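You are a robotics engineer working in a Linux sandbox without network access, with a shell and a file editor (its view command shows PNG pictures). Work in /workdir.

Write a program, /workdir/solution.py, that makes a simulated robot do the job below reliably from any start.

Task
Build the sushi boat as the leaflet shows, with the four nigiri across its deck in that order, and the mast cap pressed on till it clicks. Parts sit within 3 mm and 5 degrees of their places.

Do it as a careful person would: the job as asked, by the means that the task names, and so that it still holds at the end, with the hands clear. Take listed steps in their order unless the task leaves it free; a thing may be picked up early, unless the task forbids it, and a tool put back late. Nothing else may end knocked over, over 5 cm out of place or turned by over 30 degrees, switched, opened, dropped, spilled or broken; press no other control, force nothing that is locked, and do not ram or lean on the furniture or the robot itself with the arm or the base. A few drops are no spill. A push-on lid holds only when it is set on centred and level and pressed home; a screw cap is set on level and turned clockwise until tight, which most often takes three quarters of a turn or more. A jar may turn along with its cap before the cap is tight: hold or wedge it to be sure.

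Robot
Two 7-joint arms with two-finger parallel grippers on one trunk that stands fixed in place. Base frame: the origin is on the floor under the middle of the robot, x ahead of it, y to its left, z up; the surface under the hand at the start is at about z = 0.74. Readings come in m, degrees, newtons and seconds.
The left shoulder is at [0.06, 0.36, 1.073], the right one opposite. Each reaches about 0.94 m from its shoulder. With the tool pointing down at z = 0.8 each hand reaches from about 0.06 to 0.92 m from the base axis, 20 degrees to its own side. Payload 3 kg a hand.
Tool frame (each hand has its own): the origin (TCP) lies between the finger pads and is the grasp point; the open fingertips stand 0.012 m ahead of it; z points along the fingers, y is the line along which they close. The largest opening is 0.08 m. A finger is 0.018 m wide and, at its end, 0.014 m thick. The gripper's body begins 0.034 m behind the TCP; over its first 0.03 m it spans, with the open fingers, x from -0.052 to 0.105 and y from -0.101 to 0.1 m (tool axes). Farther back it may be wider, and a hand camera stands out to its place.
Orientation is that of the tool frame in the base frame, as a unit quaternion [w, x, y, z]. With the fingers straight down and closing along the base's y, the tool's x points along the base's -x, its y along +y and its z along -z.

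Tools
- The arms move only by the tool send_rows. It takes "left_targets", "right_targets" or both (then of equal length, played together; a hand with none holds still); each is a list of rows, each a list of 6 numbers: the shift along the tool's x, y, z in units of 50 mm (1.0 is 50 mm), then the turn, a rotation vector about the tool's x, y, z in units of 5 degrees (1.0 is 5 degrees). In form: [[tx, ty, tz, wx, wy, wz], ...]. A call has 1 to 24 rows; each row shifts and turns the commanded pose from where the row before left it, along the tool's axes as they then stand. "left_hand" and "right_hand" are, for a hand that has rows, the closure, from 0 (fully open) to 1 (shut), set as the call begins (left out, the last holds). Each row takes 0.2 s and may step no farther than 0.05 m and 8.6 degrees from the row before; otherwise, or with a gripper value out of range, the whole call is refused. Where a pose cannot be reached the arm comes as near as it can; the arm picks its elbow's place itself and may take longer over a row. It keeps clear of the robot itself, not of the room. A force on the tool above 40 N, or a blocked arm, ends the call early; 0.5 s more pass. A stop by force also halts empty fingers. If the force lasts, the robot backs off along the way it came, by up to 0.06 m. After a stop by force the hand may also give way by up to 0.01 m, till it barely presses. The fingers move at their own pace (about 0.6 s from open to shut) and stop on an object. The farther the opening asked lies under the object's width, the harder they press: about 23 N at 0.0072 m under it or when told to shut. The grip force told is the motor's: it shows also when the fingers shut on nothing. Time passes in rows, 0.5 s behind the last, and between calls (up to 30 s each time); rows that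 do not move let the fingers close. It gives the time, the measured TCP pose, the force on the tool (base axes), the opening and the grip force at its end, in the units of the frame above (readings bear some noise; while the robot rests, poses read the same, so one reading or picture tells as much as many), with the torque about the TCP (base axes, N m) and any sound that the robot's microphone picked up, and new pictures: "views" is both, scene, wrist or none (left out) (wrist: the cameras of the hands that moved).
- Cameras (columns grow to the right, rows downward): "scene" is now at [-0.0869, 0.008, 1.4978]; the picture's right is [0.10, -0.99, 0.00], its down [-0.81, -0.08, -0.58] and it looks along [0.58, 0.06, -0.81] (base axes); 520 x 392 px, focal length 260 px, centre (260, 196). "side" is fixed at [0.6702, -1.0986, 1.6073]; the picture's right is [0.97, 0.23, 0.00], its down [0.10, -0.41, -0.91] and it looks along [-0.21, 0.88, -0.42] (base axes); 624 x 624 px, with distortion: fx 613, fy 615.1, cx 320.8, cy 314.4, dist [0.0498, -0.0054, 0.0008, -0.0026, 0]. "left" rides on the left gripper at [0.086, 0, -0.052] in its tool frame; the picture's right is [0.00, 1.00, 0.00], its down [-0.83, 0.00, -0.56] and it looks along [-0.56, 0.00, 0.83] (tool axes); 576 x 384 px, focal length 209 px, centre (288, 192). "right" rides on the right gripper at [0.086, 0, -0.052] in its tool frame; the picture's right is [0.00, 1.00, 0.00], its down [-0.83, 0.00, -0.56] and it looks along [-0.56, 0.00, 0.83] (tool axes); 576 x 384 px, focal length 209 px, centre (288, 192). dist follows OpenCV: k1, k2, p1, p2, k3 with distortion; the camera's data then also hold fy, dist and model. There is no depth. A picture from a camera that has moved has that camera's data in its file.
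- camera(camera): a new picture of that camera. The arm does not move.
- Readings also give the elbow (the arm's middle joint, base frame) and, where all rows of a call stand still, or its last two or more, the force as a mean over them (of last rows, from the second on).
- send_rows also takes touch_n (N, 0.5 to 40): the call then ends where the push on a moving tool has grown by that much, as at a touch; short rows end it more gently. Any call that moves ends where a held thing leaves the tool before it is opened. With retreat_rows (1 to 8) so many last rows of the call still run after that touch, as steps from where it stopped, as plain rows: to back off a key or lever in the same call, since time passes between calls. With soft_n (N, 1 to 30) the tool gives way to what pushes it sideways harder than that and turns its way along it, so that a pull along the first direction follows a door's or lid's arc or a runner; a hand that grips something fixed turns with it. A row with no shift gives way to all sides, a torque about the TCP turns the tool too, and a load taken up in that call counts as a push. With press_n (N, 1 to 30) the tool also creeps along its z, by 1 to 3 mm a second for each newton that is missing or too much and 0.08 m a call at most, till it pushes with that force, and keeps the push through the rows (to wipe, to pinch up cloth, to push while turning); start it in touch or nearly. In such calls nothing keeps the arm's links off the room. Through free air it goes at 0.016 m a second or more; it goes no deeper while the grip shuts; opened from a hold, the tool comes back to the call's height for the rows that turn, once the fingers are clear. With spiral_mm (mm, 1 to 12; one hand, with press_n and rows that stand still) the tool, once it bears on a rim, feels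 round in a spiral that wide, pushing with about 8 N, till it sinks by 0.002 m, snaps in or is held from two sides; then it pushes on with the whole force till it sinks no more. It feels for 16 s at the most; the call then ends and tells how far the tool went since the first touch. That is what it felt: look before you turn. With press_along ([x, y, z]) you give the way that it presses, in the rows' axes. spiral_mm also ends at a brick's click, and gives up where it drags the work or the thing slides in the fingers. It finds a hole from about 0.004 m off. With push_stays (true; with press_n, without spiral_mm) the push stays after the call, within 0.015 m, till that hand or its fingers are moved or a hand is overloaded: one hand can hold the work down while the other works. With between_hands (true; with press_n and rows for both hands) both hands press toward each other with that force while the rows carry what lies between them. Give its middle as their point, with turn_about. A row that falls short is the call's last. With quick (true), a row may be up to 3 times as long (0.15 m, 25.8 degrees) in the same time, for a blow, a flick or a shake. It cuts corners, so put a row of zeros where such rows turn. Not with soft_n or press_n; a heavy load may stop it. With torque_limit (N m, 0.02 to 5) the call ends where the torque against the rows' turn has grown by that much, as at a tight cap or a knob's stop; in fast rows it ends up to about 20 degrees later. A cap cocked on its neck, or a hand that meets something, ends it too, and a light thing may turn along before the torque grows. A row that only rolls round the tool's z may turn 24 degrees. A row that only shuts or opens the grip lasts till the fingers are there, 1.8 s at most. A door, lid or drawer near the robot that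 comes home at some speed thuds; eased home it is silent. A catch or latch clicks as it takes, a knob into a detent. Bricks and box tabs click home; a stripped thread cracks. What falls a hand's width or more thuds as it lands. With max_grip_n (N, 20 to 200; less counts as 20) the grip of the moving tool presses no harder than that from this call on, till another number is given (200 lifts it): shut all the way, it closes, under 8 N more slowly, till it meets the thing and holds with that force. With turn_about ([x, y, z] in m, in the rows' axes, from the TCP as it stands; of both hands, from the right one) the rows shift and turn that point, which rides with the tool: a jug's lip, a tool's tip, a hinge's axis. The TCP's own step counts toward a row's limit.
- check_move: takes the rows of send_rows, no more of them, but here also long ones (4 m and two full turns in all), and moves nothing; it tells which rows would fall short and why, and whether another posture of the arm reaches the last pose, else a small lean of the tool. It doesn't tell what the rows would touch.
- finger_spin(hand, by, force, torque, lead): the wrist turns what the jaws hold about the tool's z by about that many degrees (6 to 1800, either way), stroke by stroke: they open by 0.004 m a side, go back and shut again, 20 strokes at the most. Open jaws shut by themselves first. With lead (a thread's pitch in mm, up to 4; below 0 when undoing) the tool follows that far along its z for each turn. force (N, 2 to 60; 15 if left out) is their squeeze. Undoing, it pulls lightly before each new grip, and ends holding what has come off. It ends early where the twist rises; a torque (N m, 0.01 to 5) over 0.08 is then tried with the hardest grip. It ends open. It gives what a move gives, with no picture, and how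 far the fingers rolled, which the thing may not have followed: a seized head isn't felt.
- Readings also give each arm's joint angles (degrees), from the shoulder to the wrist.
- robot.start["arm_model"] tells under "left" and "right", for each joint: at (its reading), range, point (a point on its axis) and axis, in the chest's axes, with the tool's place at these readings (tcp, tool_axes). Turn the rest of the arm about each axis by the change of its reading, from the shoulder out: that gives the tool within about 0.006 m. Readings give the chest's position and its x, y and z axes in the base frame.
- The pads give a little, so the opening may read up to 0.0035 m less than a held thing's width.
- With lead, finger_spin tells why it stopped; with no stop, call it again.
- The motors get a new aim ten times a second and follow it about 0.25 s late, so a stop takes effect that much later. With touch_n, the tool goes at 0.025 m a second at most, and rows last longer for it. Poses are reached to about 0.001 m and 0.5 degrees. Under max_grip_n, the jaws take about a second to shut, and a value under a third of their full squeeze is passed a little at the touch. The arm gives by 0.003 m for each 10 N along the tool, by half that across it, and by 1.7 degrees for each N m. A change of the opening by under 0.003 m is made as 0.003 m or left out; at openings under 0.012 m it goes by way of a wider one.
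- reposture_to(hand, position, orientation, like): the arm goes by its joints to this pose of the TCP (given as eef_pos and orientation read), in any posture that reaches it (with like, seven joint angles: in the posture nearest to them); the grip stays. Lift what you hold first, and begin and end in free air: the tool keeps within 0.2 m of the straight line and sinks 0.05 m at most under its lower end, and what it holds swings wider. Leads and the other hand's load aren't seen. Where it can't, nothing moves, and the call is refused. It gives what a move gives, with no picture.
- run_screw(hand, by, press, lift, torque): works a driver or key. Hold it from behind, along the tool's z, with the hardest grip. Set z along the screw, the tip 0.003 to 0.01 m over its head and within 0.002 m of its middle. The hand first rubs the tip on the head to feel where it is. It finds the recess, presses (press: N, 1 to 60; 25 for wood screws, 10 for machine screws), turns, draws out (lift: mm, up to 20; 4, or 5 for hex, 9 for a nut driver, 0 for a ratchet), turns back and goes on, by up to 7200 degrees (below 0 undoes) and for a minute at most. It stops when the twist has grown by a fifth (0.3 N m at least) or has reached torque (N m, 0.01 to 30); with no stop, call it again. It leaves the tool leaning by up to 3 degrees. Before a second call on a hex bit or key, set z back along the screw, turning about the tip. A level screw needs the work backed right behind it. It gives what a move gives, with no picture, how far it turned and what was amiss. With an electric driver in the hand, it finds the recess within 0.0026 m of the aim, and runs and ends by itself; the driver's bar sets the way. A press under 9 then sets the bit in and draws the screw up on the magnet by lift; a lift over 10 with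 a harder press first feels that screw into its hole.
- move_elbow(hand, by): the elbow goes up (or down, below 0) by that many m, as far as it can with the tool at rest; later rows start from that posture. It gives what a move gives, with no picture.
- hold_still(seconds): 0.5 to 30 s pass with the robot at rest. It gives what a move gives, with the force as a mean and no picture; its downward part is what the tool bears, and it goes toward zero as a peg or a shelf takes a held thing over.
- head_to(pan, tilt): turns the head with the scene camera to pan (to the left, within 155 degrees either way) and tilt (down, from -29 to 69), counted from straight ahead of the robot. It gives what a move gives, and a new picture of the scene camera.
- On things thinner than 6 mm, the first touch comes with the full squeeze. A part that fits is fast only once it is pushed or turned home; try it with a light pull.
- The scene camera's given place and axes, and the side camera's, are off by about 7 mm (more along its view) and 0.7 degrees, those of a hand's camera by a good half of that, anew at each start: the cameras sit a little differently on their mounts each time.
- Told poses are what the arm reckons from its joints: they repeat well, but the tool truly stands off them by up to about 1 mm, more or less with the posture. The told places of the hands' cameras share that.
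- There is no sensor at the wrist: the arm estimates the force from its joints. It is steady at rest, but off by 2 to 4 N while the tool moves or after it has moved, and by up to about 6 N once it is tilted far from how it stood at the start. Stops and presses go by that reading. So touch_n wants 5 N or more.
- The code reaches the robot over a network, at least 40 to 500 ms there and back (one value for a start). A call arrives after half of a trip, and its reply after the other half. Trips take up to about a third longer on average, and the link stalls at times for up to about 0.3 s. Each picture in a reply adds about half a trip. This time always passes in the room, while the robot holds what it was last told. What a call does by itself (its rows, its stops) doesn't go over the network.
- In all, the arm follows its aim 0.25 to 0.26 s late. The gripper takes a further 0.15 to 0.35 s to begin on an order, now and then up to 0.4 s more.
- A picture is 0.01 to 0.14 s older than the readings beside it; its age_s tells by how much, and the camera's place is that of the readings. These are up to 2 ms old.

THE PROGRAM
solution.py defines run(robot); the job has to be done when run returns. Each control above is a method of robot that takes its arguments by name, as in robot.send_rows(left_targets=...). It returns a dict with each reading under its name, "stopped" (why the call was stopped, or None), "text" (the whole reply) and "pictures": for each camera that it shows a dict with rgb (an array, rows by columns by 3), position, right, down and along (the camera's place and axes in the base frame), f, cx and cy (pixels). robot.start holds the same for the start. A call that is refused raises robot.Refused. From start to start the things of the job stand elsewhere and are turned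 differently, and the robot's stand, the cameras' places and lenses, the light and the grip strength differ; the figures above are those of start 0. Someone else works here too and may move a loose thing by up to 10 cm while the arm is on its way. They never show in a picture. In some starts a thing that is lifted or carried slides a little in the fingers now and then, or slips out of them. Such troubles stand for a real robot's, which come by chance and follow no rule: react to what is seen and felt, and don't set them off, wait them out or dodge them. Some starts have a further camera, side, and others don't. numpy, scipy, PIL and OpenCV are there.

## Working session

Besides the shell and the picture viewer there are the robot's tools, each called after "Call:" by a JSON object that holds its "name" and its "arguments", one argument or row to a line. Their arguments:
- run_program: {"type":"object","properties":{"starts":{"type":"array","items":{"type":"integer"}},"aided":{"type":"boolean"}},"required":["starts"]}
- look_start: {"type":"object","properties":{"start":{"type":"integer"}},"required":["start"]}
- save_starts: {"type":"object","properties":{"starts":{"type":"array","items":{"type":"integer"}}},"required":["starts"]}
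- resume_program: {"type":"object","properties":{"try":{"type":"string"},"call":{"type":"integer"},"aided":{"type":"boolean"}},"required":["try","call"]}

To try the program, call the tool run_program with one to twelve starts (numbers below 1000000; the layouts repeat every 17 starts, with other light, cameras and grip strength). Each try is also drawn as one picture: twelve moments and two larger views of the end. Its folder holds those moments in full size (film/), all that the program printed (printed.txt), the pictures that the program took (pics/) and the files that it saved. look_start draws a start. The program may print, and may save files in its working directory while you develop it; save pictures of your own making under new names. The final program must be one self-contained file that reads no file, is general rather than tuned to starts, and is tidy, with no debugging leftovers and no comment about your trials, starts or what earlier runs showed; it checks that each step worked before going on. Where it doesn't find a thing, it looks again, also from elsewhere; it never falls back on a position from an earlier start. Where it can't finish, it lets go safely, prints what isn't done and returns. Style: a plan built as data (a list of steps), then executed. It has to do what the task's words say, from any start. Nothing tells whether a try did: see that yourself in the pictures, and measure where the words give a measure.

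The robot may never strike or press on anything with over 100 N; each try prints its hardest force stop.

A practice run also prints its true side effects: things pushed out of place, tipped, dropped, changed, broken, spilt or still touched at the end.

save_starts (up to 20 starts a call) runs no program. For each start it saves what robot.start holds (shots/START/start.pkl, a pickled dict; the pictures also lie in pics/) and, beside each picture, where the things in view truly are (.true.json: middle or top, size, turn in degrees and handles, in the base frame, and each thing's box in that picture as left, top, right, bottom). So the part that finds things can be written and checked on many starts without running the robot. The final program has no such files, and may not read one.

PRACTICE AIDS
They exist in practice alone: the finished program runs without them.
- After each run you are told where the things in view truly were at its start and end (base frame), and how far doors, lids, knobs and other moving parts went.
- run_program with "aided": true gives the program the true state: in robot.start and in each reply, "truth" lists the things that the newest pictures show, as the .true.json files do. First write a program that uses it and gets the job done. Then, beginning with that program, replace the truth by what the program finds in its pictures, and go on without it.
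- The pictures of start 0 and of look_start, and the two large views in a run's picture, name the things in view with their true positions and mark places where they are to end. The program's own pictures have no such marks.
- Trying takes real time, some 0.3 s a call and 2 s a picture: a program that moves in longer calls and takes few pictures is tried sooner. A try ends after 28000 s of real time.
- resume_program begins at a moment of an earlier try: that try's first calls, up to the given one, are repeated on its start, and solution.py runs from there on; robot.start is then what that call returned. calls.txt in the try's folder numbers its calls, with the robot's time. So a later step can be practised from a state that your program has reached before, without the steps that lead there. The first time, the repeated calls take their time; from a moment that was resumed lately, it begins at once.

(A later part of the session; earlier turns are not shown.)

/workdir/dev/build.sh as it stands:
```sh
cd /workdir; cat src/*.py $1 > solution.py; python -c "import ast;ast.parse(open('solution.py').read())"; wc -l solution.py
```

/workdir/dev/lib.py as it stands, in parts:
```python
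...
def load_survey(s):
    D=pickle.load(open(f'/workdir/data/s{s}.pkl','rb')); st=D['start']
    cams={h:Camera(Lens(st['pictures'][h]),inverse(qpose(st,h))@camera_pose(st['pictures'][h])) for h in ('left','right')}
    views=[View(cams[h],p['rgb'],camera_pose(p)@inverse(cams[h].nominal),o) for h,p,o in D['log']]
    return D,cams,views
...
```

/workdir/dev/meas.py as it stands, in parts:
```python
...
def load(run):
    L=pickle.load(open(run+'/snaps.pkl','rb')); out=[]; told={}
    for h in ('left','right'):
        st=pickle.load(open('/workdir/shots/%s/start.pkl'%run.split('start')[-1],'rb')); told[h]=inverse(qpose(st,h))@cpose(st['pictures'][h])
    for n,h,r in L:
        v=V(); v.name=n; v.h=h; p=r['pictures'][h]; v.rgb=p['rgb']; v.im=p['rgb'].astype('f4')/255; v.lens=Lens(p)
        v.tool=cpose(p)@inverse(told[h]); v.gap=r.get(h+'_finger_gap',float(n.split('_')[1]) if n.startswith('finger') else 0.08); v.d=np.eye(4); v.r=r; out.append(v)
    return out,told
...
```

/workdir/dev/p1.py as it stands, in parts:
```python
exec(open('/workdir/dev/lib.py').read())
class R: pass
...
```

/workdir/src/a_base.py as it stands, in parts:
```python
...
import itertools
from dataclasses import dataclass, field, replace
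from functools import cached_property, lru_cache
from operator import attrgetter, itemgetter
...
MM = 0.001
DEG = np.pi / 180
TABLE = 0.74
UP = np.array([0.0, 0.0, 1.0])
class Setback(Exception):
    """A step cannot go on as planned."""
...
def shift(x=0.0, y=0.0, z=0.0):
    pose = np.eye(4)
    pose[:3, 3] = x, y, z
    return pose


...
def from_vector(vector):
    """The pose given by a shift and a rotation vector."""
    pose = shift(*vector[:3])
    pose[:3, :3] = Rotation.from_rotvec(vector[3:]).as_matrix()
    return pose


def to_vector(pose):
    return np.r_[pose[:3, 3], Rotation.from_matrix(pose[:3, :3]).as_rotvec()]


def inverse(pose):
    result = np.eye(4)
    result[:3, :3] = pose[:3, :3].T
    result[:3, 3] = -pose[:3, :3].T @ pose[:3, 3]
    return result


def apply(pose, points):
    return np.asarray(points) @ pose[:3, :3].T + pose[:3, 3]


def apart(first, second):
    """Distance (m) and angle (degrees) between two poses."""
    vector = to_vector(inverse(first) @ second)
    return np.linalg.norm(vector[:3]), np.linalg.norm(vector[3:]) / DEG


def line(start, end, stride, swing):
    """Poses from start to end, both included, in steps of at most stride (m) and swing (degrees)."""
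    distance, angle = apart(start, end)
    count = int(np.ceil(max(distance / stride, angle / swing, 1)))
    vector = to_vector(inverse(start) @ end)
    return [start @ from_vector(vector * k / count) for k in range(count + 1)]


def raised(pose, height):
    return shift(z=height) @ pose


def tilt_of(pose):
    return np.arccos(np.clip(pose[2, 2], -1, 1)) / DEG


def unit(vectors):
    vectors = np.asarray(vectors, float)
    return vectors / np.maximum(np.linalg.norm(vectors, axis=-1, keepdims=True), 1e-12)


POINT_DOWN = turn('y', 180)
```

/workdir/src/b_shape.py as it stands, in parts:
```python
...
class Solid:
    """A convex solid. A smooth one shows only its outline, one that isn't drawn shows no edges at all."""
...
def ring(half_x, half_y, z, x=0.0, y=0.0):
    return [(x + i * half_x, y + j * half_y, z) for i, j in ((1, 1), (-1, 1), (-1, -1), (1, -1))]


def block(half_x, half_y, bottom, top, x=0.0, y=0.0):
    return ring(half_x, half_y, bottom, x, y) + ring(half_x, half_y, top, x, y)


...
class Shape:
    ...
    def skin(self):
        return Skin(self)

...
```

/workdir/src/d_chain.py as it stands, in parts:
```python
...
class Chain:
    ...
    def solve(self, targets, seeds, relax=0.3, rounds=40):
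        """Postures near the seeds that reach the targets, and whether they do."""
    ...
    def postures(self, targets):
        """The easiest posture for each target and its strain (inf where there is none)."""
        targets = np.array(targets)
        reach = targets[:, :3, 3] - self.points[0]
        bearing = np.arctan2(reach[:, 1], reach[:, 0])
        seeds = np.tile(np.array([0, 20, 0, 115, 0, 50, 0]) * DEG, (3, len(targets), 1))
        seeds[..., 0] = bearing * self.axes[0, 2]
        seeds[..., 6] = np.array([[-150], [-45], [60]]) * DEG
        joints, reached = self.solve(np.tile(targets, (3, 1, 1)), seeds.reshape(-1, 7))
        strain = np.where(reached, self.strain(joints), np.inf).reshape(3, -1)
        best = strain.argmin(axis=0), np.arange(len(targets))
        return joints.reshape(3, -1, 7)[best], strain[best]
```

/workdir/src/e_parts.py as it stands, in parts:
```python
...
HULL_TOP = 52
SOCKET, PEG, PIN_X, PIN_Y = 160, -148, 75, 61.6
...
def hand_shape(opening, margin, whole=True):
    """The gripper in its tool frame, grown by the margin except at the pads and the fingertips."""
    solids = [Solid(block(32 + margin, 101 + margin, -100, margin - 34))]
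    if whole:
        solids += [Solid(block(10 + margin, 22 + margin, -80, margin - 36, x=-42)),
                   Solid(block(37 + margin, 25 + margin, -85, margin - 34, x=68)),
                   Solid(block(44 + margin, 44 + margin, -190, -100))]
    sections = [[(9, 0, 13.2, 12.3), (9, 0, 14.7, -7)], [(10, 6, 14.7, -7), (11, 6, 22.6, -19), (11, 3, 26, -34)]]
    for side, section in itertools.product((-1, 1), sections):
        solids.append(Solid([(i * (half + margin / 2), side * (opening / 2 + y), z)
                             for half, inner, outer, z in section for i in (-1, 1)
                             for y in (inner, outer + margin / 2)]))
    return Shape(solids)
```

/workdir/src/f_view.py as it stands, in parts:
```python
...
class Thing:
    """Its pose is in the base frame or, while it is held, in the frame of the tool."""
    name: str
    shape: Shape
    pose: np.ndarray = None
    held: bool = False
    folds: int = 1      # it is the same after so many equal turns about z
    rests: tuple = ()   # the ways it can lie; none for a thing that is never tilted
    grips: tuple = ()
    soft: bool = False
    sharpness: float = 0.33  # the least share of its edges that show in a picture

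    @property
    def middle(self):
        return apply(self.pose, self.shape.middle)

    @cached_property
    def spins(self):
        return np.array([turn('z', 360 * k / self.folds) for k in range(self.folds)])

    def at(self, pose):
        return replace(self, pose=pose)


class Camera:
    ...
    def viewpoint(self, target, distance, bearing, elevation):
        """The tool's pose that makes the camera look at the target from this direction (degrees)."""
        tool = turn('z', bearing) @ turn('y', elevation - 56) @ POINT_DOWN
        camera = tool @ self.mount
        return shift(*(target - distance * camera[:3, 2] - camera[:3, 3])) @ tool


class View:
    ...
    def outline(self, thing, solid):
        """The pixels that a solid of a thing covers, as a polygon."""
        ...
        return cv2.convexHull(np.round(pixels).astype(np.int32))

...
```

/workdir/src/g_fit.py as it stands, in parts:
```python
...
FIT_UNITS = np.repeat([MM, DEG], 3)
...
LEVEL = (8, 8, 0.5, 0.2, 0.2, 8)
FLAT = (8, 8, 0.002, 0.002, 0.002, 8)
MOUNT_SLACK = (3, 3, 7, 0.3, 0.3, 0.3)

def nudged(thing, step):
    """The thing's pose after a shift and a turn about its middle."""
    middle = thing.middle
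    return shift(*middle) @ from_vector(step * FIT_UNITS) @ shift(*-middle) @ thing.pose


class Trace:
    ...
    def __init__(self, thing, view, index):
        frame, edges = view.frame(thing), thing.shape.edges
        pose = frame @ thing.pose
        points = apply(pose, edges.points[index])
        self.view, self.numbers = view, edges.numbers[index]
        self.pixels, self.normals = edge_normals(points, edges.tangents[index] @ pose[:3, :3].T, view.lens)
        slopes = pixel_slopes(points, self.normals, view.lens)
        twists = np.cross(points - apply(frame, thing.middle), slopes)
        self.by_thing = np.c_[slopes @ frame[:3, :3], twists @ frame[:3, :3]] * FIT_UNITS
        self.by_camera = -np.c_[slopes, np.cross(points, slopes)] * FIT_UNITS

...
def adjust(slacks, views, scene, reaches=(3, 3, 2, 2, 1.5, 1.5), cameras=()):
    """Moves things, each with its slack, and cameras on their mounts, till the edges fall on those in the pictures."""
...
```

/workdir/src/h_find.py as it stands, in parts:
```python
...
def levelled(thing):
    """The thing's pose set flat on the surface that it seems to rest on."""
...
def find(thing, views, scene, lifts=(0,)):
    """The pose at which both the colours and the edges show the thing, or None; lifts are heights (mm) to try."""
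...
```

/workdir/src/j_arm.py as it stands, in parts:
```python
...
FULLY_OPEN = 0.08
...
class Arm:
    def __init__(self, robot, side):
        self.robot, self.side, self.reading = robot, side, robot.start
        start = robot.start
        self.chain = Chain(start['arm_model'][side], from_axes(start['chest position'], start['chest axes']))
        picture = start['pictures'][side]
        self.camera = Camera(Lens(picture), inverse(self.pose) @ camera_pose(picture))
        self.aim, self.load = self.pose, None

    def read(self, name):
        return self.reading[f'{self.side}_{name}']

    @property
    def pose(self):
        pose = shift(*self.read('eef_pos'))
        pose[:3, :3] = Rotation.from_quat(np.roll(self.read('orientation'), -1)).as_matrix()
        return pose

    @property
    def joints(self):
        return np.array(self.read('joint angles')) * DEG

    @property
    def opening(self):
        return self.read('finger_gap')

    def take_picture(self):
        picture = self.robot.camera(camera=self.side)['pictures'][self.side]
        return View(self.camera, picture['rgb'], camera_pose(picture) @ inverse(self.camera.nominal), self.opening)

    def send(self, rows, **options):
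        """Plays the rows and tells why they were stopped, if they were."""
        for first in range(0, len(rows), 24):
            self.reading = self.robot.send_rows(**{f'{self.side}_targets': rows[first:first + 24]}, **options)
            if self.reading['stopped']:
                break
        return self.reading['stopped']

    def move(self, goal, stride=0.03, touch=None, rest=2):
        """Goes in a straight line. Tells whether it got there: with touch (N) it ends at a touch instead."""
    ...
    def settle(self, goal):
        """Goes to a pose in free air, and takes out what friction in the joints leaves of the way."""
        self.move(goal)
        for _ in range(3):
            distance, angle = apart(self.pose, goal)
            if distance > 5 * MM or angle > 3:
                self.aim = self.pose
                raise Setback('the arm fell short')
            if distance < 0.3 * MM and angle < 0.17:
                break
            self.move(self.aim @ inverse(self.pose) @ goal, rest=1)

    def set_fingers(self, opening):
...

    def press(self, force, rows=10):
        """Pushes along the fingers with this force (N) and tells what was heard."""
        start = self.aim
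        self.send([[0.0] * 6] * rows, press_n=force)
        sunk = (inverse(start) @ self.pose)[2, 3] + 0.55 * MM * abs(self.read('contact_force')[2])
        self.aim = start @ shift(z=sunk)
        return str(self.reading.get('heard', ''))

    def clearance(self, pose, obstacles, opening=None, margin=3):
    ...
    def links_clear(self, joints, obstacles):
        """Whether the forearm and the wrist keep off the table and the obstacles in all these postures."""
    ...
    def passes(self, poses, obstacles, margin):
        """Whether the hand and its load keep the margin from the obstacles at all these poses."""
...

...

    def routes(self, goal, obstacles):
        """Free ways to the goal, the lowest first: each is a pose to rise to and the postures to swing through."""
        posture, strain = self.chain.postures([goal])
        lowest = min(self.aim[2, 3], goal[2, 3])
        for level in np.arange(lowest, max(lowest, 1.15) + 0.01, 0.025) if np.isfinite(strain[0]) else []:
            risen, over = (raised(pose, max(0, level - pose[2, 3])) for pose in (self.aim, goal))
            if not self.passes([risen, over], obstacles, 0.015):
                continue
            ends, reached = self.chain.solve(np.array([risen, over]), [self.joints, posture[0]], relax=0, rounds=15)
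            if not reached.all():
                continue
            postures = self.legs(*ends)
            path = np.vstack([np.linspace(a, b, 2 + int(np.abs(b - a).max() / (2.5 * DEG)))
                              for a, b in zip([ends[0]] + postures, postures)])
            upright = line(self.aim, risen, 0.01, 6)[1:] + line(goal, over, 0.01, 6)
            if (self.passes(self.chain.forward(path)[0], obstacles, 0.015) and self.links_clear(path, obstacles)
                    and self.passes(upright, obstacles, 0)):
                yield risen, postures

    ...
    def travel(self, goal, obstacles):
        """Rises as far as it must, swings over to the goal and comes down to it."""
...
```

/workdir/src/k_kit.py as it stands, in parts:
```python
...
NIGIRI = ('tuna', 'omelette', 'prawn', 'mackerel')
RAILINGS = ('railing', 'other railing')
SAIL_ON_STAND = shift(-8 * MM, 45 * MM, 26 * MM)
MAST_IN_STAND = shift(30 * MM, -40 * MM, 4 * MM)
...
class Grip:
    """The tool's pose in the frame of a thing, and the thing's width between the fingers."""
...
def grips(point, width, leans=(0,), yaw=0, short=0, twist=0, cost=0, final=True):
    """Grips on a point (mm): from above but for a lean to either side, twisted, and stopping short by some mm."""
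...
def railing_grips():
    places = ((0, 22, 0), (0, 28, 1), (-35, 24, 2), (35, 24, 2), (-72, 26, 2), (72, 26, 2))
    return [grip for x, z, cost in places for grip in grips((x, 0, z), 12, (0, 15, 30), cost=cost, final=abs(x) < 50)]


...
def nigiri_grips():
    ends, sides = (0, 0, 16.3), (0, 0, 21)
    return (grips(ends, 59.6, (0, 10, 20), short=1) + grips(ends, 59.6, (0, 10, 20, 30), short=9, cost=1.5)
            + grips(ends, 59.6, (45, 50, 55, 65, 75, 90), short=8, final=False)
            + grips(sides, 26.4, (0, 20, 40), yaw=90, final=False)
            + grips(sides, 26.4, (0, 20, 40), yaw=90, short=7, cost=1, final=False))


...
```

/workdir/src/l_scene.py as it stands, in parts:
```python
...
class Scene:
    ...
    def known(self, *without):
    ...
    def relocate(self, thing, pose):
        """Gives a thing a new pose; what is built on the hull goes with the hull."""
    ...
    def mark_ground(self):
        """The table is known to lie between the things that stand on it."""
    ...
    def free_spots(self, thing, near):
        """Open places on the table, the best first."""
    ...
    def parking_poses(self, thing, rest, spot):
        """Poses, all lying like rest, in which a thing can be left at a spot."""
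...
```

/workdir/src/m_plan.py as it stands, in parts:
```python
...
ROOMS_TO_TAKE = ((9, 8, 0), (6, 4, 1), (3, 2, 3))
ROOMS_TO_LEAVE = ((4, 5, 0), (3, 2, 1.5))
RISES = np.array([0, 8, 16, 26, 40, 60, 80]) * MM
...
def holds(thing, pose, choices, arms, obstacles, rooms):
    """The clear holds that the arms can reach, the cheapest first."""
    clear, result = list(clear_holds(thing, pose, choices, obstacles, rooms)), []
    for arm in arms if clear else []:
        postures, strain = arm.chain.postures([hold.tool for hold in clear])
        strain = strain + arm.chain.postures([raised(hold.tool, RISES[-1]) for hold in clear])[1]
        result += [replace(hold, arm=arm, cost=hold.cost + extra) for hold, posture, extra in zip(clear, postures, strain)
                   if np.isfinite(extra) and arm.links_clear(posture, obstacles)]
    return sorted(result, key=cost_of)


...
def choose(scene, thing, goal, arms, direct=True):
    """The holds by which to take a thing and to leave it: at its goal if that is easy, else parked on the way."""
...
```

View /workdir/v/d.png

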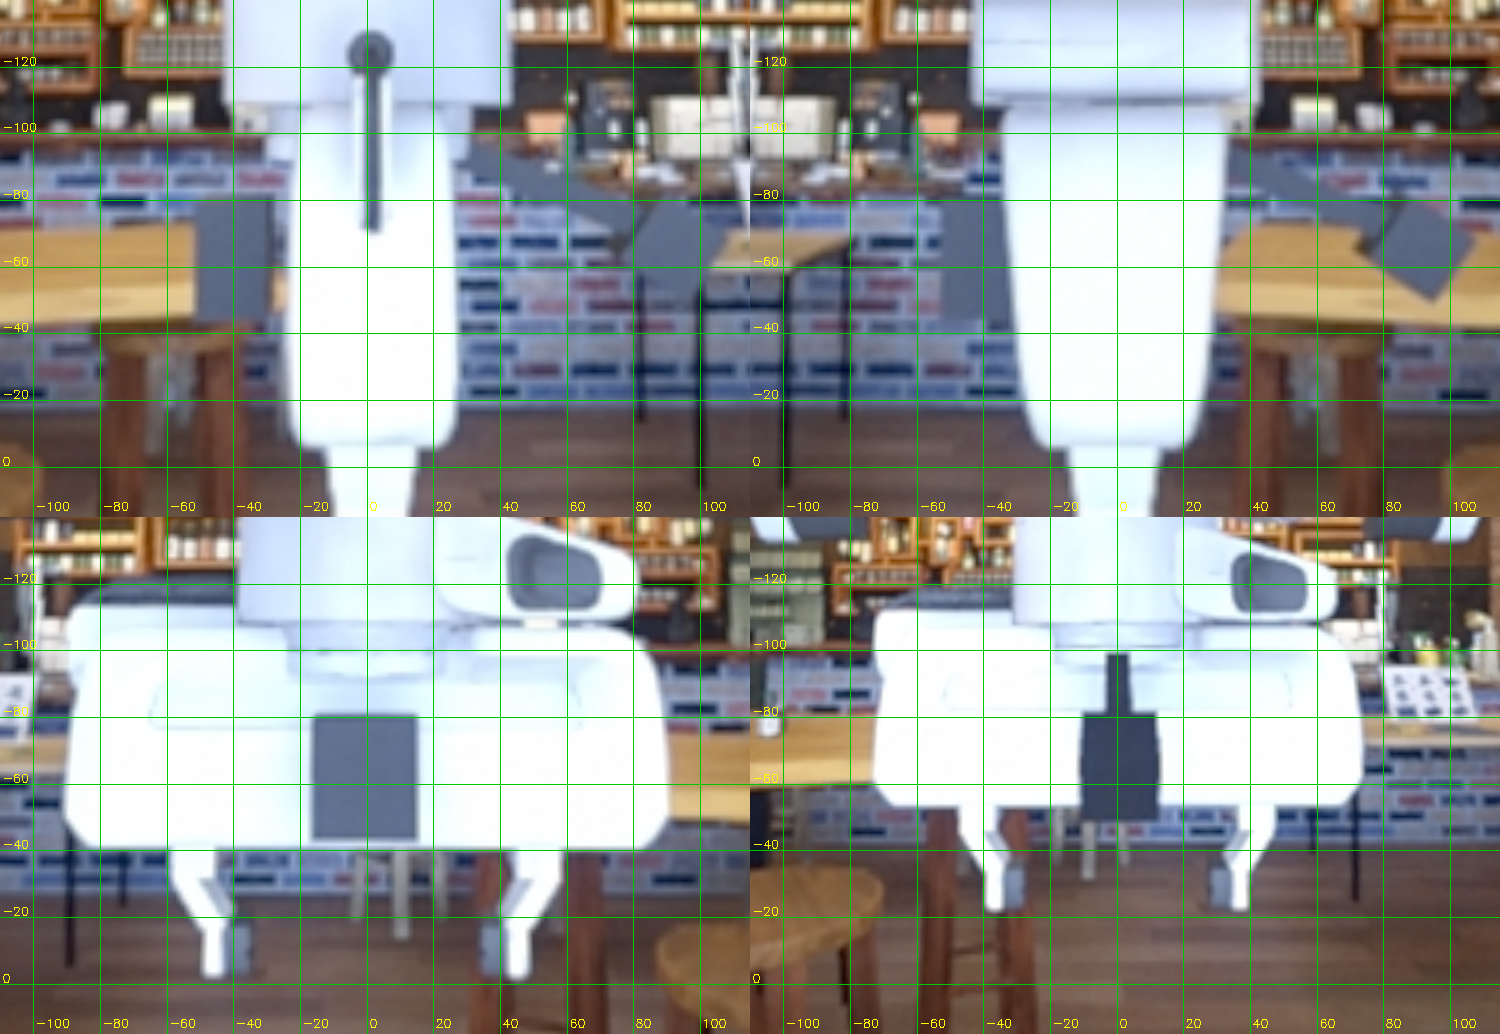

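```bash
cd /workdir && python - <<'EOF'
p='src/e_parts.py'; s=open(p).read()
i=s.index("    solids = [Solid(block(32 + margin"); j=s.index("    sections = ")
s=s[:i]+'''    solids = [Solid(ring(19 + margin, 101 + margin, margin - 34) + ring(25 + margin, 103 + margin, -104)
                    + ring(32 + margin, 25, -90))]
    if whole:
        camera = [(94 + margin, margin - 50), (106 + margin, -68), (88, -84), (30, -102), (30, margin - 87)]
        solids += [Solid([(x, side * (12 + margin), z) for x, z in camera for side in (-1, 1)]),
                   Solid(block(11 + margin, 16 + margin, -80, margin - 44, x=-41)),
                   Solid(block(44 + margin, 67 + margin, -140, -104, y=23)),
                   Solid(block(44 + margin, 44 + margin, -190, -104))]
'''+s[j:]
open(p,'w').write(s)
p='src/m_plan.py'; s=open(p).read()
s=s.replace("strain = strain + arm.chain.postures([raised(hold.tool, RISES[-1]) for hold in clear])[1]","strain = (strain + arm.chain.postures([raised(hold.tool, RISES[-1]) for hold in clear])[1]) / 3")
open(p,'w').write(s)
p='src/k_kit.py'; s=open(p).read()
s=s.replace("(-72, 26, 2), (72, 26, 2))","(-72, 30, 2), (72, 30, 2))")
s=s.replace("grips(ends, 59.6, (45, 50, 55, 65, 75, 90), short=8, final=False)","grips(ends, 59.6, (35, 45, 55), short=5, cost=2) + grips(ends, 59.6, (45, 55, 65, 75, 90), short=8, final=False)")
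open(p,'w').write(s)
exec(open('/workdir/dev/lib.py').read())
D,cams,views=load_survey(7); F=pickle.load(open('data/found7.pk','rb')); ims=[]
for h in cams: cams[h].mount=F['mounts'][h]
for v in (views[0],views[7]):
    im=np.ascontiguousarray(v.rgb[...,::-1])
    for so in v.hand.shape.solids: cv2.polylines(im,[v.outline(v.hand,so)],True,(0,255,0),1)
    ims.append(im)
cv2.imwrite('v/d.png',np.hstack(ims))
EOF
export OMP_NUM_THREADS=1 OPENBLAS_NUM_THREADS=1; (python dev/p1.py 0 1 2 3 4 5 6 7 8 > /tmp/a.txt &  python dev/p1.py 9 10 11 12 13 14 15 16 > /tmp/b.txt; wait); cat /tmp/a.txt /tmp/b.txt | sed -E 's/[a-z]+:[lr]0(\([0-9,]+\))? //g'
```

```text
 0 omel:l4(20,10) praw:l1 cap:r4(10,75)  13s
 1 othe:r1(15,15) praw:r1(20,20) cap:r3(10,75)  11s
 2 rail:l1(15,15) mack:l4w26>l0 cap:r3(5,90)  15s
 3 cap:r3(5,90)  12s
 4 praw:r12(35,55)w60>r0 cap:r3(10,75)  15s
 5 tuna:l4(10,10) praw:r9(45,33)w60>r0 cap:r3(10,75)  16s
 6 tuna:r3 omel:l4(25,10) cap:NONE! early:14(10,5.1)  21s
 7 mack:r3 cap:r4(10,75)  12s
 8 praw:r3 mack:l4(19,10) cap:l3(10,75)  12s
 9 roof:r8(15,15) cap:l6(25,60)  17s
10 rail:r9(15,15)w12>r0 tuna:l5(36,20) mack:l5(20,20) cap:l3(5,90)  13s
11 roof:l1 tuna:r1(20,20) cap:r4(5,90)  11s
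12 tuna:r1 omel:r3(16,10) cap:l3(10,75)  15s
13 rail:r1(15,15) tuna:l8(25,25)w60>l9(45,33)w60>l0 omel:r13(35,43)w60>l3(10,10) praw:l4w26>l0 cap:l3(5,90)  26s
14 tuna:l1(10,10) omel:r1 praw:r1(20,20) mack:l3 cap:r3(10,75)  11s
15 tuna:r1 praw:r3 cap:r4(5,90)  11s
16 othe:r4 cap:r3(10,75)  11s
```

View /workdir/v/d.png

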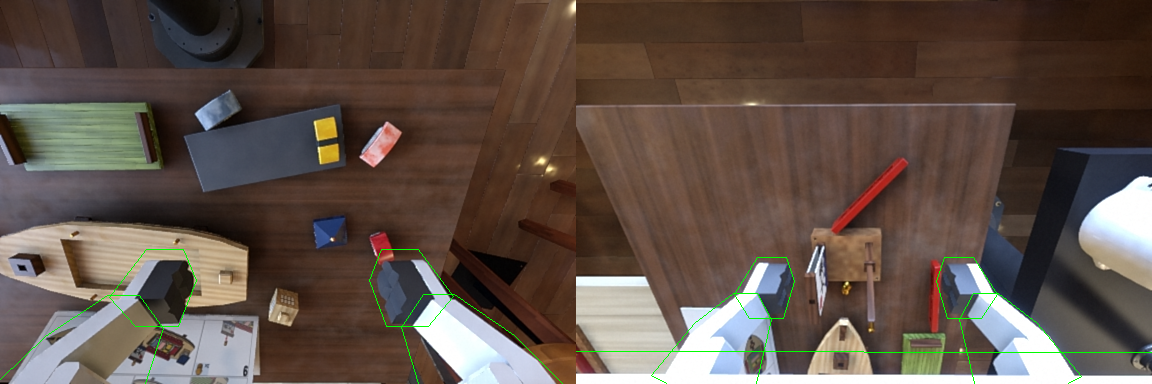

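```bash
cd /workdir && python - <<'EOF'
p='src/d_chain.py'; s=open(p).read()
i=s.index("        reach = targets[:, :3, 3] - self.points[0]")
s=s[:i]+'''        reach = targets[:, :3, 3] - self.points[0]
        bearing = np.arctan2(reach[:, 1], reach[:, 0]) * self.axes[0, 2]
        postures, strains = np.zeros((len(targets), 7)), np.full(len(targets), np.inf)
        for twist in (0, -1, 1):
            index = np.flatnonzero(strains > 4)
            if len(index):
                seeds = np.tile(np.array([-40 * twist, 20, 40 * twist, 115, 70 * twist, 50, 0]) * DEG, (3, len(index), 1))
                seeds[..., 0] += bearing[index]
                seeds[..., 6] = np.array([[-150], [-45], [60]]) * DEG
                joints, reached = self.solve(np.tile(targets[index], (3, 1, 1)), seeds.reshape(-1, 7))
                for k, posture, strain in zip(np.tile(index, 3)[reached], joints[reached], self.strain(joints[reached])):
                    if strain < strains[k]:
                        postures[k], strains[k] = posture, strain
        return postures, strains
'''
open(p,'w').write(s)

p='src/f_view.py'; s=open(p).read()
s=s.replace('''    @cached_property
    def spins''','''    @property
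    def pivot(self):
        return np.zeros(3) if self.held else self.middle

    @cached_property
    def spins''')
open(p,'w').write(s)
p='src/g_fit.py'; s=open(p).read()
s=s.replace('''a turn about its middle."""
    middle = thing.middle
    return shift(*middle) @ from_vector(step * FIT_UNITS) @ shift(*-middle) @ thing.pose''','''a turn about its pivot."""
    return shift(*thing.pivot) @ from_vector(step * FIT_UNITS) @ shift(*-thing.pivot) @ thing.pose''')
s=s.replace("apply(frame, thing.middle)","apply(frame, thing.pivot)")
s=s.replace("MOUNT_SLACK =","SEATED = (2, 2, 2, 2, 2, 3)\nIN_SOCKET = (1, 1, 0.3, 0.7, 0.7, 0.02)\nIN_HAND = (3, 0.5, 3, 1, 5, 1)\nMOUNT_SLACK =")
open(p,'w').write(s)
p='src/m_plan.py'; s=open(p).read()
s=s.replace('''        result += [replace(hold''','''        strain += [20 * max(0, -arm.outward * hold.tool[1, 3] - 0.15) for hold in clear]
        result += [replace(hold''')
open(p,'w').write(s)

p='src/j_arm.py'; s=open(p).read()
s=s.replace('''        self.aim, self.load = self.pose, None
''','''        self.outward = 1 if side == 'left' else -1
        self.home = shift(0.38, 0.5 * self.outward, 1.08) @ POINT_DOWN
        self.aim, self.load, self.sounds = self.pose, None, ''
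''')
s=s.replace('''    def take_picture(self):
        picture = self.robot.camera(camera=self.side)['pictures'][self.side]
''','''    @property
    def gripping(self):
        return self.opening > 3 * MM and self.read('finger_force') > 0.7

    def take_picture(self, reply=None):
        picture = (reply or self.robot.camera(camera=self.side))['pictures'][self.side]
''')
s=s.replace('''            if self.reading['stopped']:
                break
''','''            self.sounds += str(self.reading.get('heard') or '')
            if self.reading['stopped']:
                break
''')
s=s.replace('''        """Pushes along the fingers with this force (N) and tells what was heard."""''','''        """Pushes along the fingers with this force (N)."""''').replace("        return str(self.reading.get('heard', ''))\n","")
s=s.replace('''    def routes(self, goal, obstacles):''','''    def can_step(self, goal, obstacles):
        """Whether the goal is close by, with a straight way to it that is free."""
        distance, angle = apart(self.aim, goal)
        if distance > 0.13 or angle > 25:
            return False
        posture, reached = self.chain.solve(goal[None], [self.joints], relax=0, rounds=15)
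        return (reached[0] and self.links_clear(posture, obstacles)
                and self.passes(line(self.aim, goal, 0.008, 4)[1:], obstacles, 0.005))

    def can_reach(self, goal, obstacles):
        return self.can_step(goal, obstacles) or any(self.routes(goal, obstacles))

    def routes(self, goal, obstacles):''')
s=s.replace('''        for _ in range(3):
            risen, postures''','''        if self.can_step(goal, obstacles):
            return self.move(goal)
        for _ in range(3):
            risen, postures''')
open(p,'w').write(s)
EOF
cat > src/n_job.py <<'EOF'


# ---------------------------------------------------------------- doing the job

SURVEY = [(0.48, 0.33, 0), (0.53, 0.42, -90), (0.62, 0.33, 180), (0.56, 0.02, 180), (0.55, 0.02, 0), (0.53, 0.25, 90)]
FIRST_FOUND = ('slate', 'deck', *RAILINGS, 'roof', 'cabin')


@dataclass
class Step:
    action: Callable
    part: str = 'parts'
    seat: tuple = (0, 0, 0)  # mm, in the frame of the base
    depth: float = 0         # mm that the part slides in or on
    push: float = 0          # N
    base: str = 'hull'

    def __str__(self):
        return f'{self.action.__name__} {self.part}'.replace('_', ' ')


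class Builder:
    def __init__(self, robot):
        self.robot, self.scene = robot, Scene()
        self.arms = [Arm(robot, side) for side in ('left', 'right')]

    def goal(self, step):
        return self.scene[step.base].pose @ shift(*np.multiply(step.seat, MM))

    # ---- moving and looking

    def withdraw(self, arm):
        if apart(arm.aim, arm.home)[0] > 0.02:
            arm.travel(arm.home, self.scene.obstacles())

    def go(self, arm, goal):
        for other in self.arms:
            if other is not arm:
                self.withdraw(other)
        arm.travel(goal, self.scene.obstacles())

    def look_near(self, arm, tool, height):
        """Two pictures: one from a little to the side, then one from this height (m) above a pose of the tool."""
        aside, above = tool[:3, 1], raised(tool, height)
        ahead, views = unit(np.cross(aside, UP)), []
        for offset in (50 * ahead + 35 * aside + 20 * UP, 50 * ahead - 35 * aside + 20 * UP, 45 * aside + 30 * UP,
                       -45 * aside + 30 * UP):
            if arm.can_reach(shift(*offset * MM) @ above, self.scene.obstacles()):
                self.go(arm, shift(*offset * MM) @ above)
                views.append(arm.take_picture())
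                break
        self.go(arm, above)
        return views + [arm.take_picture()]

    def look_over(self, arm, stations, distance=0.36):
        """Pictures from high up; a station is a place on the table and a bearing to look along."""
        views = []
        for x, y, bearing in stations:
            pose = arm.camera.viewpoint(np.array([x, y, TABLE]), distance, bearing, 70)
            if arm.can_reach(pose, self.scene.obstacles()):
                self.go(arm, pose)
                views.append(arm.take_picture())
        return views

    def look_everywhere(self, arms, distance=0.36):
        return [view for arm in arms for view in self.look_over(
            arm, [(x, arm.outward * y, arm.outward * bearing) for x, y, bearing in SURVEY], distance)]

    def spot(self, thing, views, lifts=(0, 12)):
        """Looks for a thing in these pictures, and tells whether it is there."""
        others = self.scene.known(thing, *(self.scene.built if thing.name == 'hull' else []))
        pose = find(thing, views, others, lifts if thing.rests or len(lifts) == 1 else [0])
        if pose is not None:
            self.scene.relocate(thing, pose)
        return pose is not None

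    def search(self, thing, arm, near):
        """Finds a thing that isn't where it was thought to be: round that place first, then everywhere."""
        lifts = (0, 12, HULL_TOP)
        arm.move(raised(arm.aim, max(0, 0.95 - arm.aim[2, 3])))
        views = self.look_over(arm, [(*near[:2], bearing) for bearing in (0, 90, -90, 180)])
        if not self.spot(thing, views, lifts):
            views += self.look_everywhere([arm] if arm.load else self.arms)
            if not self.spot(thing, views, lifts):
                raise Setback(f'cannot find the {thing.name}')

    def survey(self, step):
        """Finds everything, and from the same pictures how the cameras sit on the hands."""
        scene, views = self.scene, [arm.take_picture(self.robot.start) for arm in self.arms]

        def must_spot(name, lifts=(0, 12)):
            for distance in (0.42, 0.33, None):
                if self.spot(scene[name], views, lifts):
                    return
                if distance:
                    views.extend(self.look_everywhere(self.arms, distance))
            raise Setback(f'cannot find the {name}')

        def calibrate(names, reaches):
            for name in names:
                scene[name].pose = levelled(scene[name])
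            adjust({scene[name]: FLAT for name in names}, views, scene.known(), reaches, [arm.camera for arm in self.arms])

        views += self.look_everywhere(self.arms)
        must_spot('hull')
        calibrate(['hull'], (14, 12, 12, 10, 10, 8, 8, 6, 6, 4, 4, 3, 3, 2))
        for name in ('leaflet', *FIRST_FOUND):
            must_spot(name)
        calibrate(['hull', *FIRST_FOUND], (8, 8, 6, 6, 5, 5, 4, 4, 3, 3, 2, 2, 1.5, 1.5))
        for name in NIGIRI:
            must_spot(name)
        must_spot('sail', [SAIL_ON_STAND[2, 3] / MM])
        stands = [scene['stand'].at(pose @ inverse(SAIL_ON_STAND)) for pose in scene['sail'].pose @ scene['sail'].spins]
        scene['stand'].pose = max(stands, key=lambda stand: fit(stand, LEVEL, views, scene.known())).pose
        scene['mast'].pose, scene['sail'].pose = scene['stand'].pose @ [MAST_IN_STAND, SAIL_ON_STAND]
        must_spot('cap')
        scene.mark_ground()

    def refit(self, thing, slack, views):
        """Corrects the pose of a thing if these pictures show it near there, and tells whether they do."""
        trial = thing.at(thing.pose)
        shown = fit(trial, slack, views, self.scene.known()) > thing.sharpness
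        if shown:
            self.scene.relocate(thing, trial.pose)
        return shown

    def refit_hull(self, arm, views):
        hull = self.scene['hull']
        self.scene.relocate(hull, levelled(hull))
        if not self.refit(hull, LEVEL, views):
            self.search(hull, arm, hull.middle)
            raise Setback('the hull was not where it had been')

    def refit_base(self, arm, step, views):
        self.refit_hull(arm, views)
        if step.base == 'mast':
            self.refit(self.scene['mast'], IN_SOCKET, views)

    def refit_load(self, arm, view):
        if not arm.gripping:
            raise Setback(f'the {arm.load.name} slipped out')
        self.refit(arm.load, IN_HAND, [view])

    # ---- taking and leaving

    def approach(self, thing, hold):
        """Goes above a thing and looks again. Gives the hold as it is now, or None if that one won't do any more."""
        arm, before = hold.arm, thing.middle
        arm.set_fingers(FULLY_OPEN)
        views = self.look_near(arm, hold.tool, 0.05)
        if not (self.spot(thing, views, (0, 12, HULL_TOP)) if thing.rests else self.refit(thing, SEATED, views)):
            self.search(thing, arm, before)
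            return None
        again = holds(thing, thing.pose, [hold.grip], [arm], self.scene.obstacles(thing), ROOMS_TO_TAKE)
        return next((new for new in again if np.less(apart(new.tool, hold.tool), (0.02, 20)).all()), None)

    def grasp(self, thing, hold):
        arm, width = hold.arm, hold.grip.width
        arm.set_fingers(hold.opening)
        arm.settle(raised(hold.tool, 0.04))
        if not arm.move(hold.tool, 0.005, touch=7) and apart(arm.pose, hold.tool)[0] > 2 * MM:
            raise Setback(f'a finger met something at the {thing.name}')
        arm.set_fingers(width - 2.2 * MM if thing.soft else 0)
        if thing.soft and not arm.gripping:
            arm.set_fingers(width - 5.2 * MM)
        if not (arm.gripping and 0.5 * width < arm.opening < width + 5 * MM):
            arm.set_fingers(hold.opening)
            raise Setback(f'missed the {thing.name}')
        arm.load, thing.held, thing.pose = thing, True, inverse(hold.grip.pose)
        arm.move(raised(arm.aim, 0.015 if thing.rests else 0.04), 0.005)
        self.refit_load(arm, arm.take_picture())

    def release(self, arm, opening):
        """Opens the fingers where they are, and rises till they are clear."""
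        thing, arm.load = arm.load, None
        thing.pose, thing.held = arm.pose @ thing.pose, False
        arm.set_fingers(opening)
        arm.move(raised(arm.aim, 0.045), 0.01)

    def held_holds(self, arm, pose):
        """The ways to bring what the arm holds, as it now sits in the fingers, to a pose."""
        grip = Grip(inverse(arm.load.pose), arm.opening + 1.5 * MM)
        return holds(arm.load, pose, [grip], [arm], self.scene.obstacles(), ROOMS_TO_LEAVE)

    def park(self, arm, planned=None):
        """Sets what the arm holds down on an open part of the table."""
        thing, scene = arm.load, self.scene
        found = self.held_holds(arm, planned) if planned is not None else []
        for rest, spot in itertools.product(thing.rests, scene.free_spots(thing, arm.aim[:3, 3])):
            found = found or [replace(hold, cost=hold.cost + extra) for pose in scene.parking_poses(thing, rest, spot)
                              for leaning, extra in tipped(thing, pose) for hold in self.held_holds(arm, leaning)]
        if not found:
            raise Setback(f'found no place to set the {thing.name} down')
        hold = min(found, key=cost_of)
        self.go(arm, raised(hold.tool, 0.02))
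        self.refit_load(arm, arm.take_picture())
        arm.move(raised(hold.pose, 0.5 * MM) @ inverse(thing.pose), 0.003, touch=6)
        self.release(arm, hold.opening + 6 * MM)
        thing.pose = levelled(thing)

    def insert(self, arm, step):
        """Brings the held part over its seat, lines it up by the pictures and pushes it home."""
        thing = arm.load
        found = self.held_holds(arm, self.goal(step))
        if not found:
            return self.park(arm)
        spin = inverse(self.goal(step)) @ found[0].pose

        def tool(height):
            return self.goal(step) @ spin @ shift(z=height * MM) @ inverse(thing.pose)

        views = self.look_near(arm, tool(step.depth), 0.025)
        for height in (step.depth + 12, step.depth + 4):
            self.refit_load(arm, views[-1])
            self.refit_base(arm, step, views)
            arm.settle(tool(height))
            views.append(arm.take_picture())
        self.refit_load(arm, views[-1])
        self.refit_base(arm, step, views)
        arm.settle(tool(step.depth + 3))
        for _ in range(2):
            arm.move(arm.aim @ inverse(arm.pose) @ tool(-0.3 * step.push), 0.002, touch=step.push or None)
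            self.refit_load(arm, arm.take_picture())
            proud = (inverse(self.goal(step)) @ arm.pose @ thing.pose)[2, 3]
            if proud < 1.5 * MM:
                return self.release(arm, found[0].opening)
        arm.move(raised(arm.aim, step.depth * MM + 0.01 - proud), 0.005)
        raise Setback(f'the {thing.name} did not go home')

    def in_place(self, step, arm, views):
        """Whether the pictures show the part on its seat; if they don't, it counts as loose again."""
        scene, thing = self.scene, self.scene[step.part]
        self.refit_base(arm, step, views)
        goal = self.goal(step)
        thing.pose = goal
        shown = self.refit(thing, SEATED, views)
        distance = np.linalg.norm(thing.middle - apply(goal, thing.shape.middle))
        angle = min(apart(thing.pose @ spin, goal)[1] for spin in thing.spins)
        good = shown and distance < 2.3 * MM and (angle < 4 or thing.folds > 4)
        scene.built = [part for part in scene.built if part is not thing] + [thing] * bool(good)
        thing.pose = goal if good else thing.pose
        return good

    def recover(self):
        """Backs off after a setback, and finds what has fallen from the fingers."""
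        for arm in self.arms:
            fallen = arm.load if arm.load and not arm.gripping else None
            if fallen:
                place = apply(arm.pose, fallen.middle)
                arm.load, fallen.held, fallen.pose = None, False, None
                self.search(fallen, arm, place)
            elif arm.aim[2, 3] < 1.0:
                arm.move(raised(arm.aim, 0.03), 0.01, touch=10)

    def persist(self, attempt, tries=8):
        """Repeats an attempt till it succeeds."""
        trouble = None
        for _ in range(tries):
            try:
                if trouble:
                    self.recover()
                trouble = None
                if attempt():
                    return
            except Setback as setback:
                trouble = setback
                print('Setback:', setback)
        raise Setback(trouble or 'too many tries')

    def carry(self, step, direct=True):
        """Takes a part to its seat, or to an open place on the way. Tells whether it got where it was meant to."""
        scene, thing = self.scene, self.scene[step.part]
        arm, parking = next((arm for arm in self.arms if arm.load), None), None
        if not arm:
            if thing.pose is None:
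                self.search(thing, self.arms[0], scene['hull'].middle)
            _, take, leave = choose(scene, thing, self.goal(step), self.arms, direct)
            if not take:
                raise Setback(f'found no way to grip the {thing.name}')
            take = self.approach(thing, take)
            if not take:
                return False
            self.grasp(thing, take)
            arm, parking = take.arm, leave.pose if apart(leave.pose, self.goal(step))[0] > MM else None
        if parking is not None or not direct:
            self.park(arm, parking)
            return not direct
        self.insert(arm, step)
        if arm.load or np.linalg.norm((thing.pose - self.goal(step))[:3, 3]) > 0.02:
            return False
        return self.in_place(step, arm, self.look_near(arm, arm.aim, 0.01))

    def shut_in(self, step):
        """The later steps whose parts would be hard to get at once this step is done."""
        scene, part = self.scene, self.scene[step.part]
        seated = apply(self.goal(step), part.shape.skin.points)
        for later in PLAN[PLAN.index(step) + 1:]:
            thing = scene.things.get(later.part)
            if later.action is step.action and thing.rests and cKDTree(seated).query(thing.middle)[0] < 0.2:
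                now, then = (holds(thing, thing.pose, thing.grips, self.arms, obstacles, ROOMS_TO_TAKE)
                             for obstacles in (scene.obstacles(thing), np.vstack([scene.obstacles(thing, part), seated])))
                if now and (not then or then[0].cost > now[0].cost + 4):
                    yield later

    # ---- the steps

    def build_in(self, step):
        for later in self.shut_in(step):
            self.persist(lambda: self.carry(later, direct=False))
        self.persist(lambda: self.carry(step))

    def press_home(self, step):
        """Presses on the cap's tip with the shut fingers, harder and harder, till it clicks."""
        cap = self.scene[step.part]
        on_tip = grips((0, 0, cap.shape.high[2] / MM + 12), 0)

        def attempt():
            found = holds(cap, self.goal(step), on_tip, self.arms, self.scene.obstacles(cap), ROOMS_TO_LEAVE)
            if not found:
                raise Setback('found no way to press the cap')
            arm = found[0].arm
            seat = inverse(self.goal(step)) @ found[0].tool
            self.refit_base(arm, step, self.look_near(arm, found[0].tool, 0.025))
            arm.set_fingers(0)
            arm.settle(raised(self.goal(step) @ seat, 0.006))
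            arm.move(raised(arm.aim, -0.007), 0.002, touch=6)
            for force in np.arange(12, step.push + 1, 6):
                if not self.clicked:
                    arm.press(float(force))
            arm.move(raised(self.goal(step) @ seat, 0.04), 0.01)
            return self.clicked

        self.persist(lambda: self.clicked or attempt(), tries=3)

    @property
    def clicked(self):
        return any('snap' in arm.sounds for arm in self.arms)

    def let_go(self):
        for arm in self.arms:
            self.withdraw(arm)


PLAN = [
    Step(Builder.survey),
    Step(Builder.build_in, 'deck', (0, 0, -12), depth=12, push=12),
    Step(Builder.build_in, RAILINGS[0], (0, PIN_Y, 0), depth=10, push=14),
    Step(Builder.build_in, RAILINGS[1], (0, -PIN_Y, 0), depth=10, push=14),
    Step(Builder.build_in, 'cabin', (PEG, 0, 0), depth=10, push=12),
    Step(Builder.build_in, 'roof', (PEG, 0, 38), depth=8, push=10),
    *(Step(Builder.build_in, name, (x, 0, 0)) for name, x in zip(NIGIRI, (-69, -23, 23, 69))),
    Step(Builder.build_in, 'mast', (SOCKET, 0, -12), depth=26, push=12),
    Step(Builder.build_in, 'sail', (0, 0, 80), depth=101, push=10, base='mast'),
    Step(Builder.build_in, 'cap', (0, 0, 173), depth=8, push=6, base='mast'),
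    Step(Builder.press_home, 'cap', (0, 0, 173), push=36, base='mast'),
]


def run(robot):
    builder = Builder(robot)
    for number, step in enumerate(PLAN):
        try:
            step.action(builder, step)
        except Setback as setback:
            print(f'Stopped: {setback}. Not done:', ', '.join(map(str, PLAN[number:])))
            break
    builder.let_go()
EOF
python - <<'EOF'
p='/workdir/src/a_base.py'; s=open(p).read()
s=s.replace("from dataclasses import dataclass, field, replace\n","from collections.abc import Callable\nfrom dataclasses import dataclass, replace\n")
open(p,'w').write(s)
EOF
cat > dev/log.py <<'EOF'


# ---- development logging (not part of the final program)
import pickle, time, traceback
DBG = []
LOG = []
REC = []
NOW = {'truth': None, 't': 0}
def note(*a):
    LOG.append('%6.1f ' % NOW['t'] + ' '.join(str(x) for x in a))
def vec(v):
    return '[' + ' '.join('%.1f' % x for x in v) + ']'
TN = {'hull': 'boat hull', 'deck': 'bamboo deck', 'cabin': 'boat cabin', 'roof': 'cabin roof', 'railing': 'boat railing', 'other railing': 'boat railing',
      'mast': 'boat mast', 'sail': 'boat sail', 'cap': 'mast cap', 'slate': 'sushi slate', **{n: n + ' nigiri' for n in NIGIRI}}
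def vs_truth(thing, pose):
    m = apply(pose, thing.shape.middle)
    c = [t for t in NOW['truth'] or [] if t['name'] == TN.get(thing.name)]
    if not c:
        return ''
    t = min(c, key=lambda t: np.linalg.norm(m - t['centre']))
    d = (m - t['centre']) / MM
    if thing.name == 'hull':
        d[2] = (pose[2, 3] - 0.792) / MM
    per = 360 / min(thing.folds, 4)
    return 'err' + vec(d) + ' yaw%.1f tilt%.0f/%s' % ((np.arctan2(pose[1, 0], pose[0, 0]) / DEG - t['yaw'] + per / 2) % per - per / 2, tilt_of(pose), t.get('tilt'))
class Spy:
    def __init__(self, robot):
        self.r = robot; self.start = robot.start; self.Refused = robot.Refused; self.n = 0
    def __getattr__(self, name):
        def call(**k):
            self.n += 1
            try:
                rep = getattr(self.r, name)(**k)
            except self.Refused as e:
                note('REFUSED', name, str(e)[:150]); raise
            NOW['t'] = rep.get('time_s', NOW['t']); NOW['call'] = self.n
            if name == 'camera':
                NOW['truth'] = rep.get('truth')
            if rep.get('stopped') or rep.get('heard'):
                side = 'left' if 'left_targets' in k or k.get('hand') == 'left' else 'right'
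                note('  stop:', str(rep.get('stopped'))[:60], 'heard', rep.get('heard'), 'F', vec(rep[side + '_contact_force']))
            return rep
        return call
def wrap(cls, name, before=None, after=None):
    f = getattr(cls, name)
    def g(*a, **k):
        if before: before(*a, **k)
        r = f(*a, **k)
        if after: after(r, *a, **k)
        return r
    setattr(cls, name, g)
VIEWS = []
def _pic(v, arm, *a):
    v.k = len(VIEWS); VIEWS.append(dict(side=arm.side, jpg=cv2.imencode('.png', v.rgb)[1], tool=v.tool, opening=arm.opening, truth=NOW['truth'], t=NOW['t'], call=NOW.get('call')))
wrap(Arm, 'take_picture', after=_pic)
_fit = fit
def fit(thing, slack, views, scene):
    p = thing.pose; s = _fit(thing, slack, views, scene); NOW['fit'] = (p, thing.pose, s); return s
def state(b):
    return {n: (t.pose, t.held) for n, t in b.scene.things.items()}
def _refit0(b, thing, slack, views):
    REC.append(dict(kind='refit', name=thing.name, slack=slack, views=[v.k for v in views], state=state(b)))
def _refit(r, b, thing, slack, views):
    p, q, s = NOW['fit']; REC[-1]['result'] = (q, s)
    step = np.r_[(apply(q @ inverse(p), thing.at(p).pivot) - thing.at(p).pivot) / MM, to_vector(q @ inverse(p))[3:] / DEG]
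    note(' #%d refit' % (len(REC) - 1), thing.name, 'held' * thing.held, 'sup%.2f' % s, '' if r else 'REJECTED', vec(step), vs_truth(thing, views[-1].tool @ q if thing.held else q))
wrap(Builder, 'refit', _refit0, _refit)
def _spot0(b, thing, views, *a):
    DBG.clear(); NOW['was'] = thing.pose
    REC.append(dict(kind='spot', name=thing.name, args=a, views=[v.k for v in views], state=state(b)))
def _spot(r, b, thing, views, *a):
    d = [x for x in DBG if x[1] is thing.pose]; REC[-1]['result'] = (thing.pose if r else None, 0)
    mv = np.linalg.norm(thing.middle - thing.at(NOW['was']).middle) / MM if r and NOW['was'] is not None else 0
    note(' #%d spot' % (len(REC) - 1), thing.name, len(views), 'views', ('ratio%.2f sup%.2f moved%.0f ' % (d[0][2] / d[0][3], d[0][4], mv) + vs_truth(thing, thing.pose)) if r else 'NOT FOUND')
    if mv > 12: print('moved:', thing.name, round(mv), 'at', NOW['t'])
wrap(Builder, 'spot', _spot0, _spot)
wrap(Builder, 'approach', lambda b, t, h: note('APPROACH', t.name, h.arm.side, 'cost%.1f' % h.cost, 'w%.0f open%.0f' % (h.grip.width / MM, h.opening / MM), 'lean%.0f' % (180 - tilt_of(h.tool)), vec(h.grip.pose[:3, 3] / MM), 'call', NOW.get('call')))
wrap(Builder, 'grasp', lambda b, t, h: note('GRASP', t.name), lambda r, b, t, h: note('  gap%.1f force%.1f' % (h.arm.opening / MM, h.arm.read('finger_force'))))
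wrap(Builder, 'park', lambda b, a, *x: note('PARK', a.load.name))
wrap(Builder, 'insert', lambda b, a, s: note('INSERT', s.part, 'call', NOW.get('call')))
wrap(Builder, 'search', lambda b, t, *x: note('SEARCH', t.name))
wrap(Builder, 'recover', lambda b: note('RECOVER'))
def _rel(b, a, o):
    note('RELEASE', a.load.name, 'F', vec(a.read('contact_force')))
wrap(Builder, 'release', _rel)
wrap(Builder, 'in_place', after=lambda r, b, s, *x: note('IN PLACE' if r else 'NOT IN PLACE', s.part))
wrap(Arm, 'press', after=lambda r, a, f: note('press', f, vec(a.pose[:3, 3] / MM), a.sounds))
_print = print
def print(*a):
    note('PRINT', *a); _print('%.0f' % NOW['t'], *a)
_Builder_init = Builder.__init__
def _init(b, robot):
    _Builder_init(b, robot); NOW['b'] = b
Builder.__init__ = _init
_run = run
def run(robot):
    t0 = time.process_time()
    try:
        _run(Spy(robot))
    except Exception:
        _print(traceback.format_exc()[-1200:])
    finally:
        b = NOW['b']
        open('log.txt', 'w').write('\n'.join(LOG) + '\n')
        start = {k: v for k, v in robot.start.items() if k != 'pictures'}
        pickle.dump(dict(views=VIEWS, rec=REC, start=start, cams={a.side: (a.camera.nominal, a.camera.mount) for a in b.arms}, end=state(b)), open('rec.pkl', 'wb'))
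        _print('cpu %.0f s, %d pictures' % (time.process_time() - t0, len(VIEWS)))
EOF
bash dev/build.sh dev/log.py; export OMP_NUM_THREADS=1; python dev/p1.py 9 | sed -E 's/[a-z]+:[lr]0(\([0-9,]+\))? //g'
```

```text
1838 solution.py
 9 othe:r2(15,15) roof:l2 praw:l1(23,20) cap:l6(25,60)  19s
```

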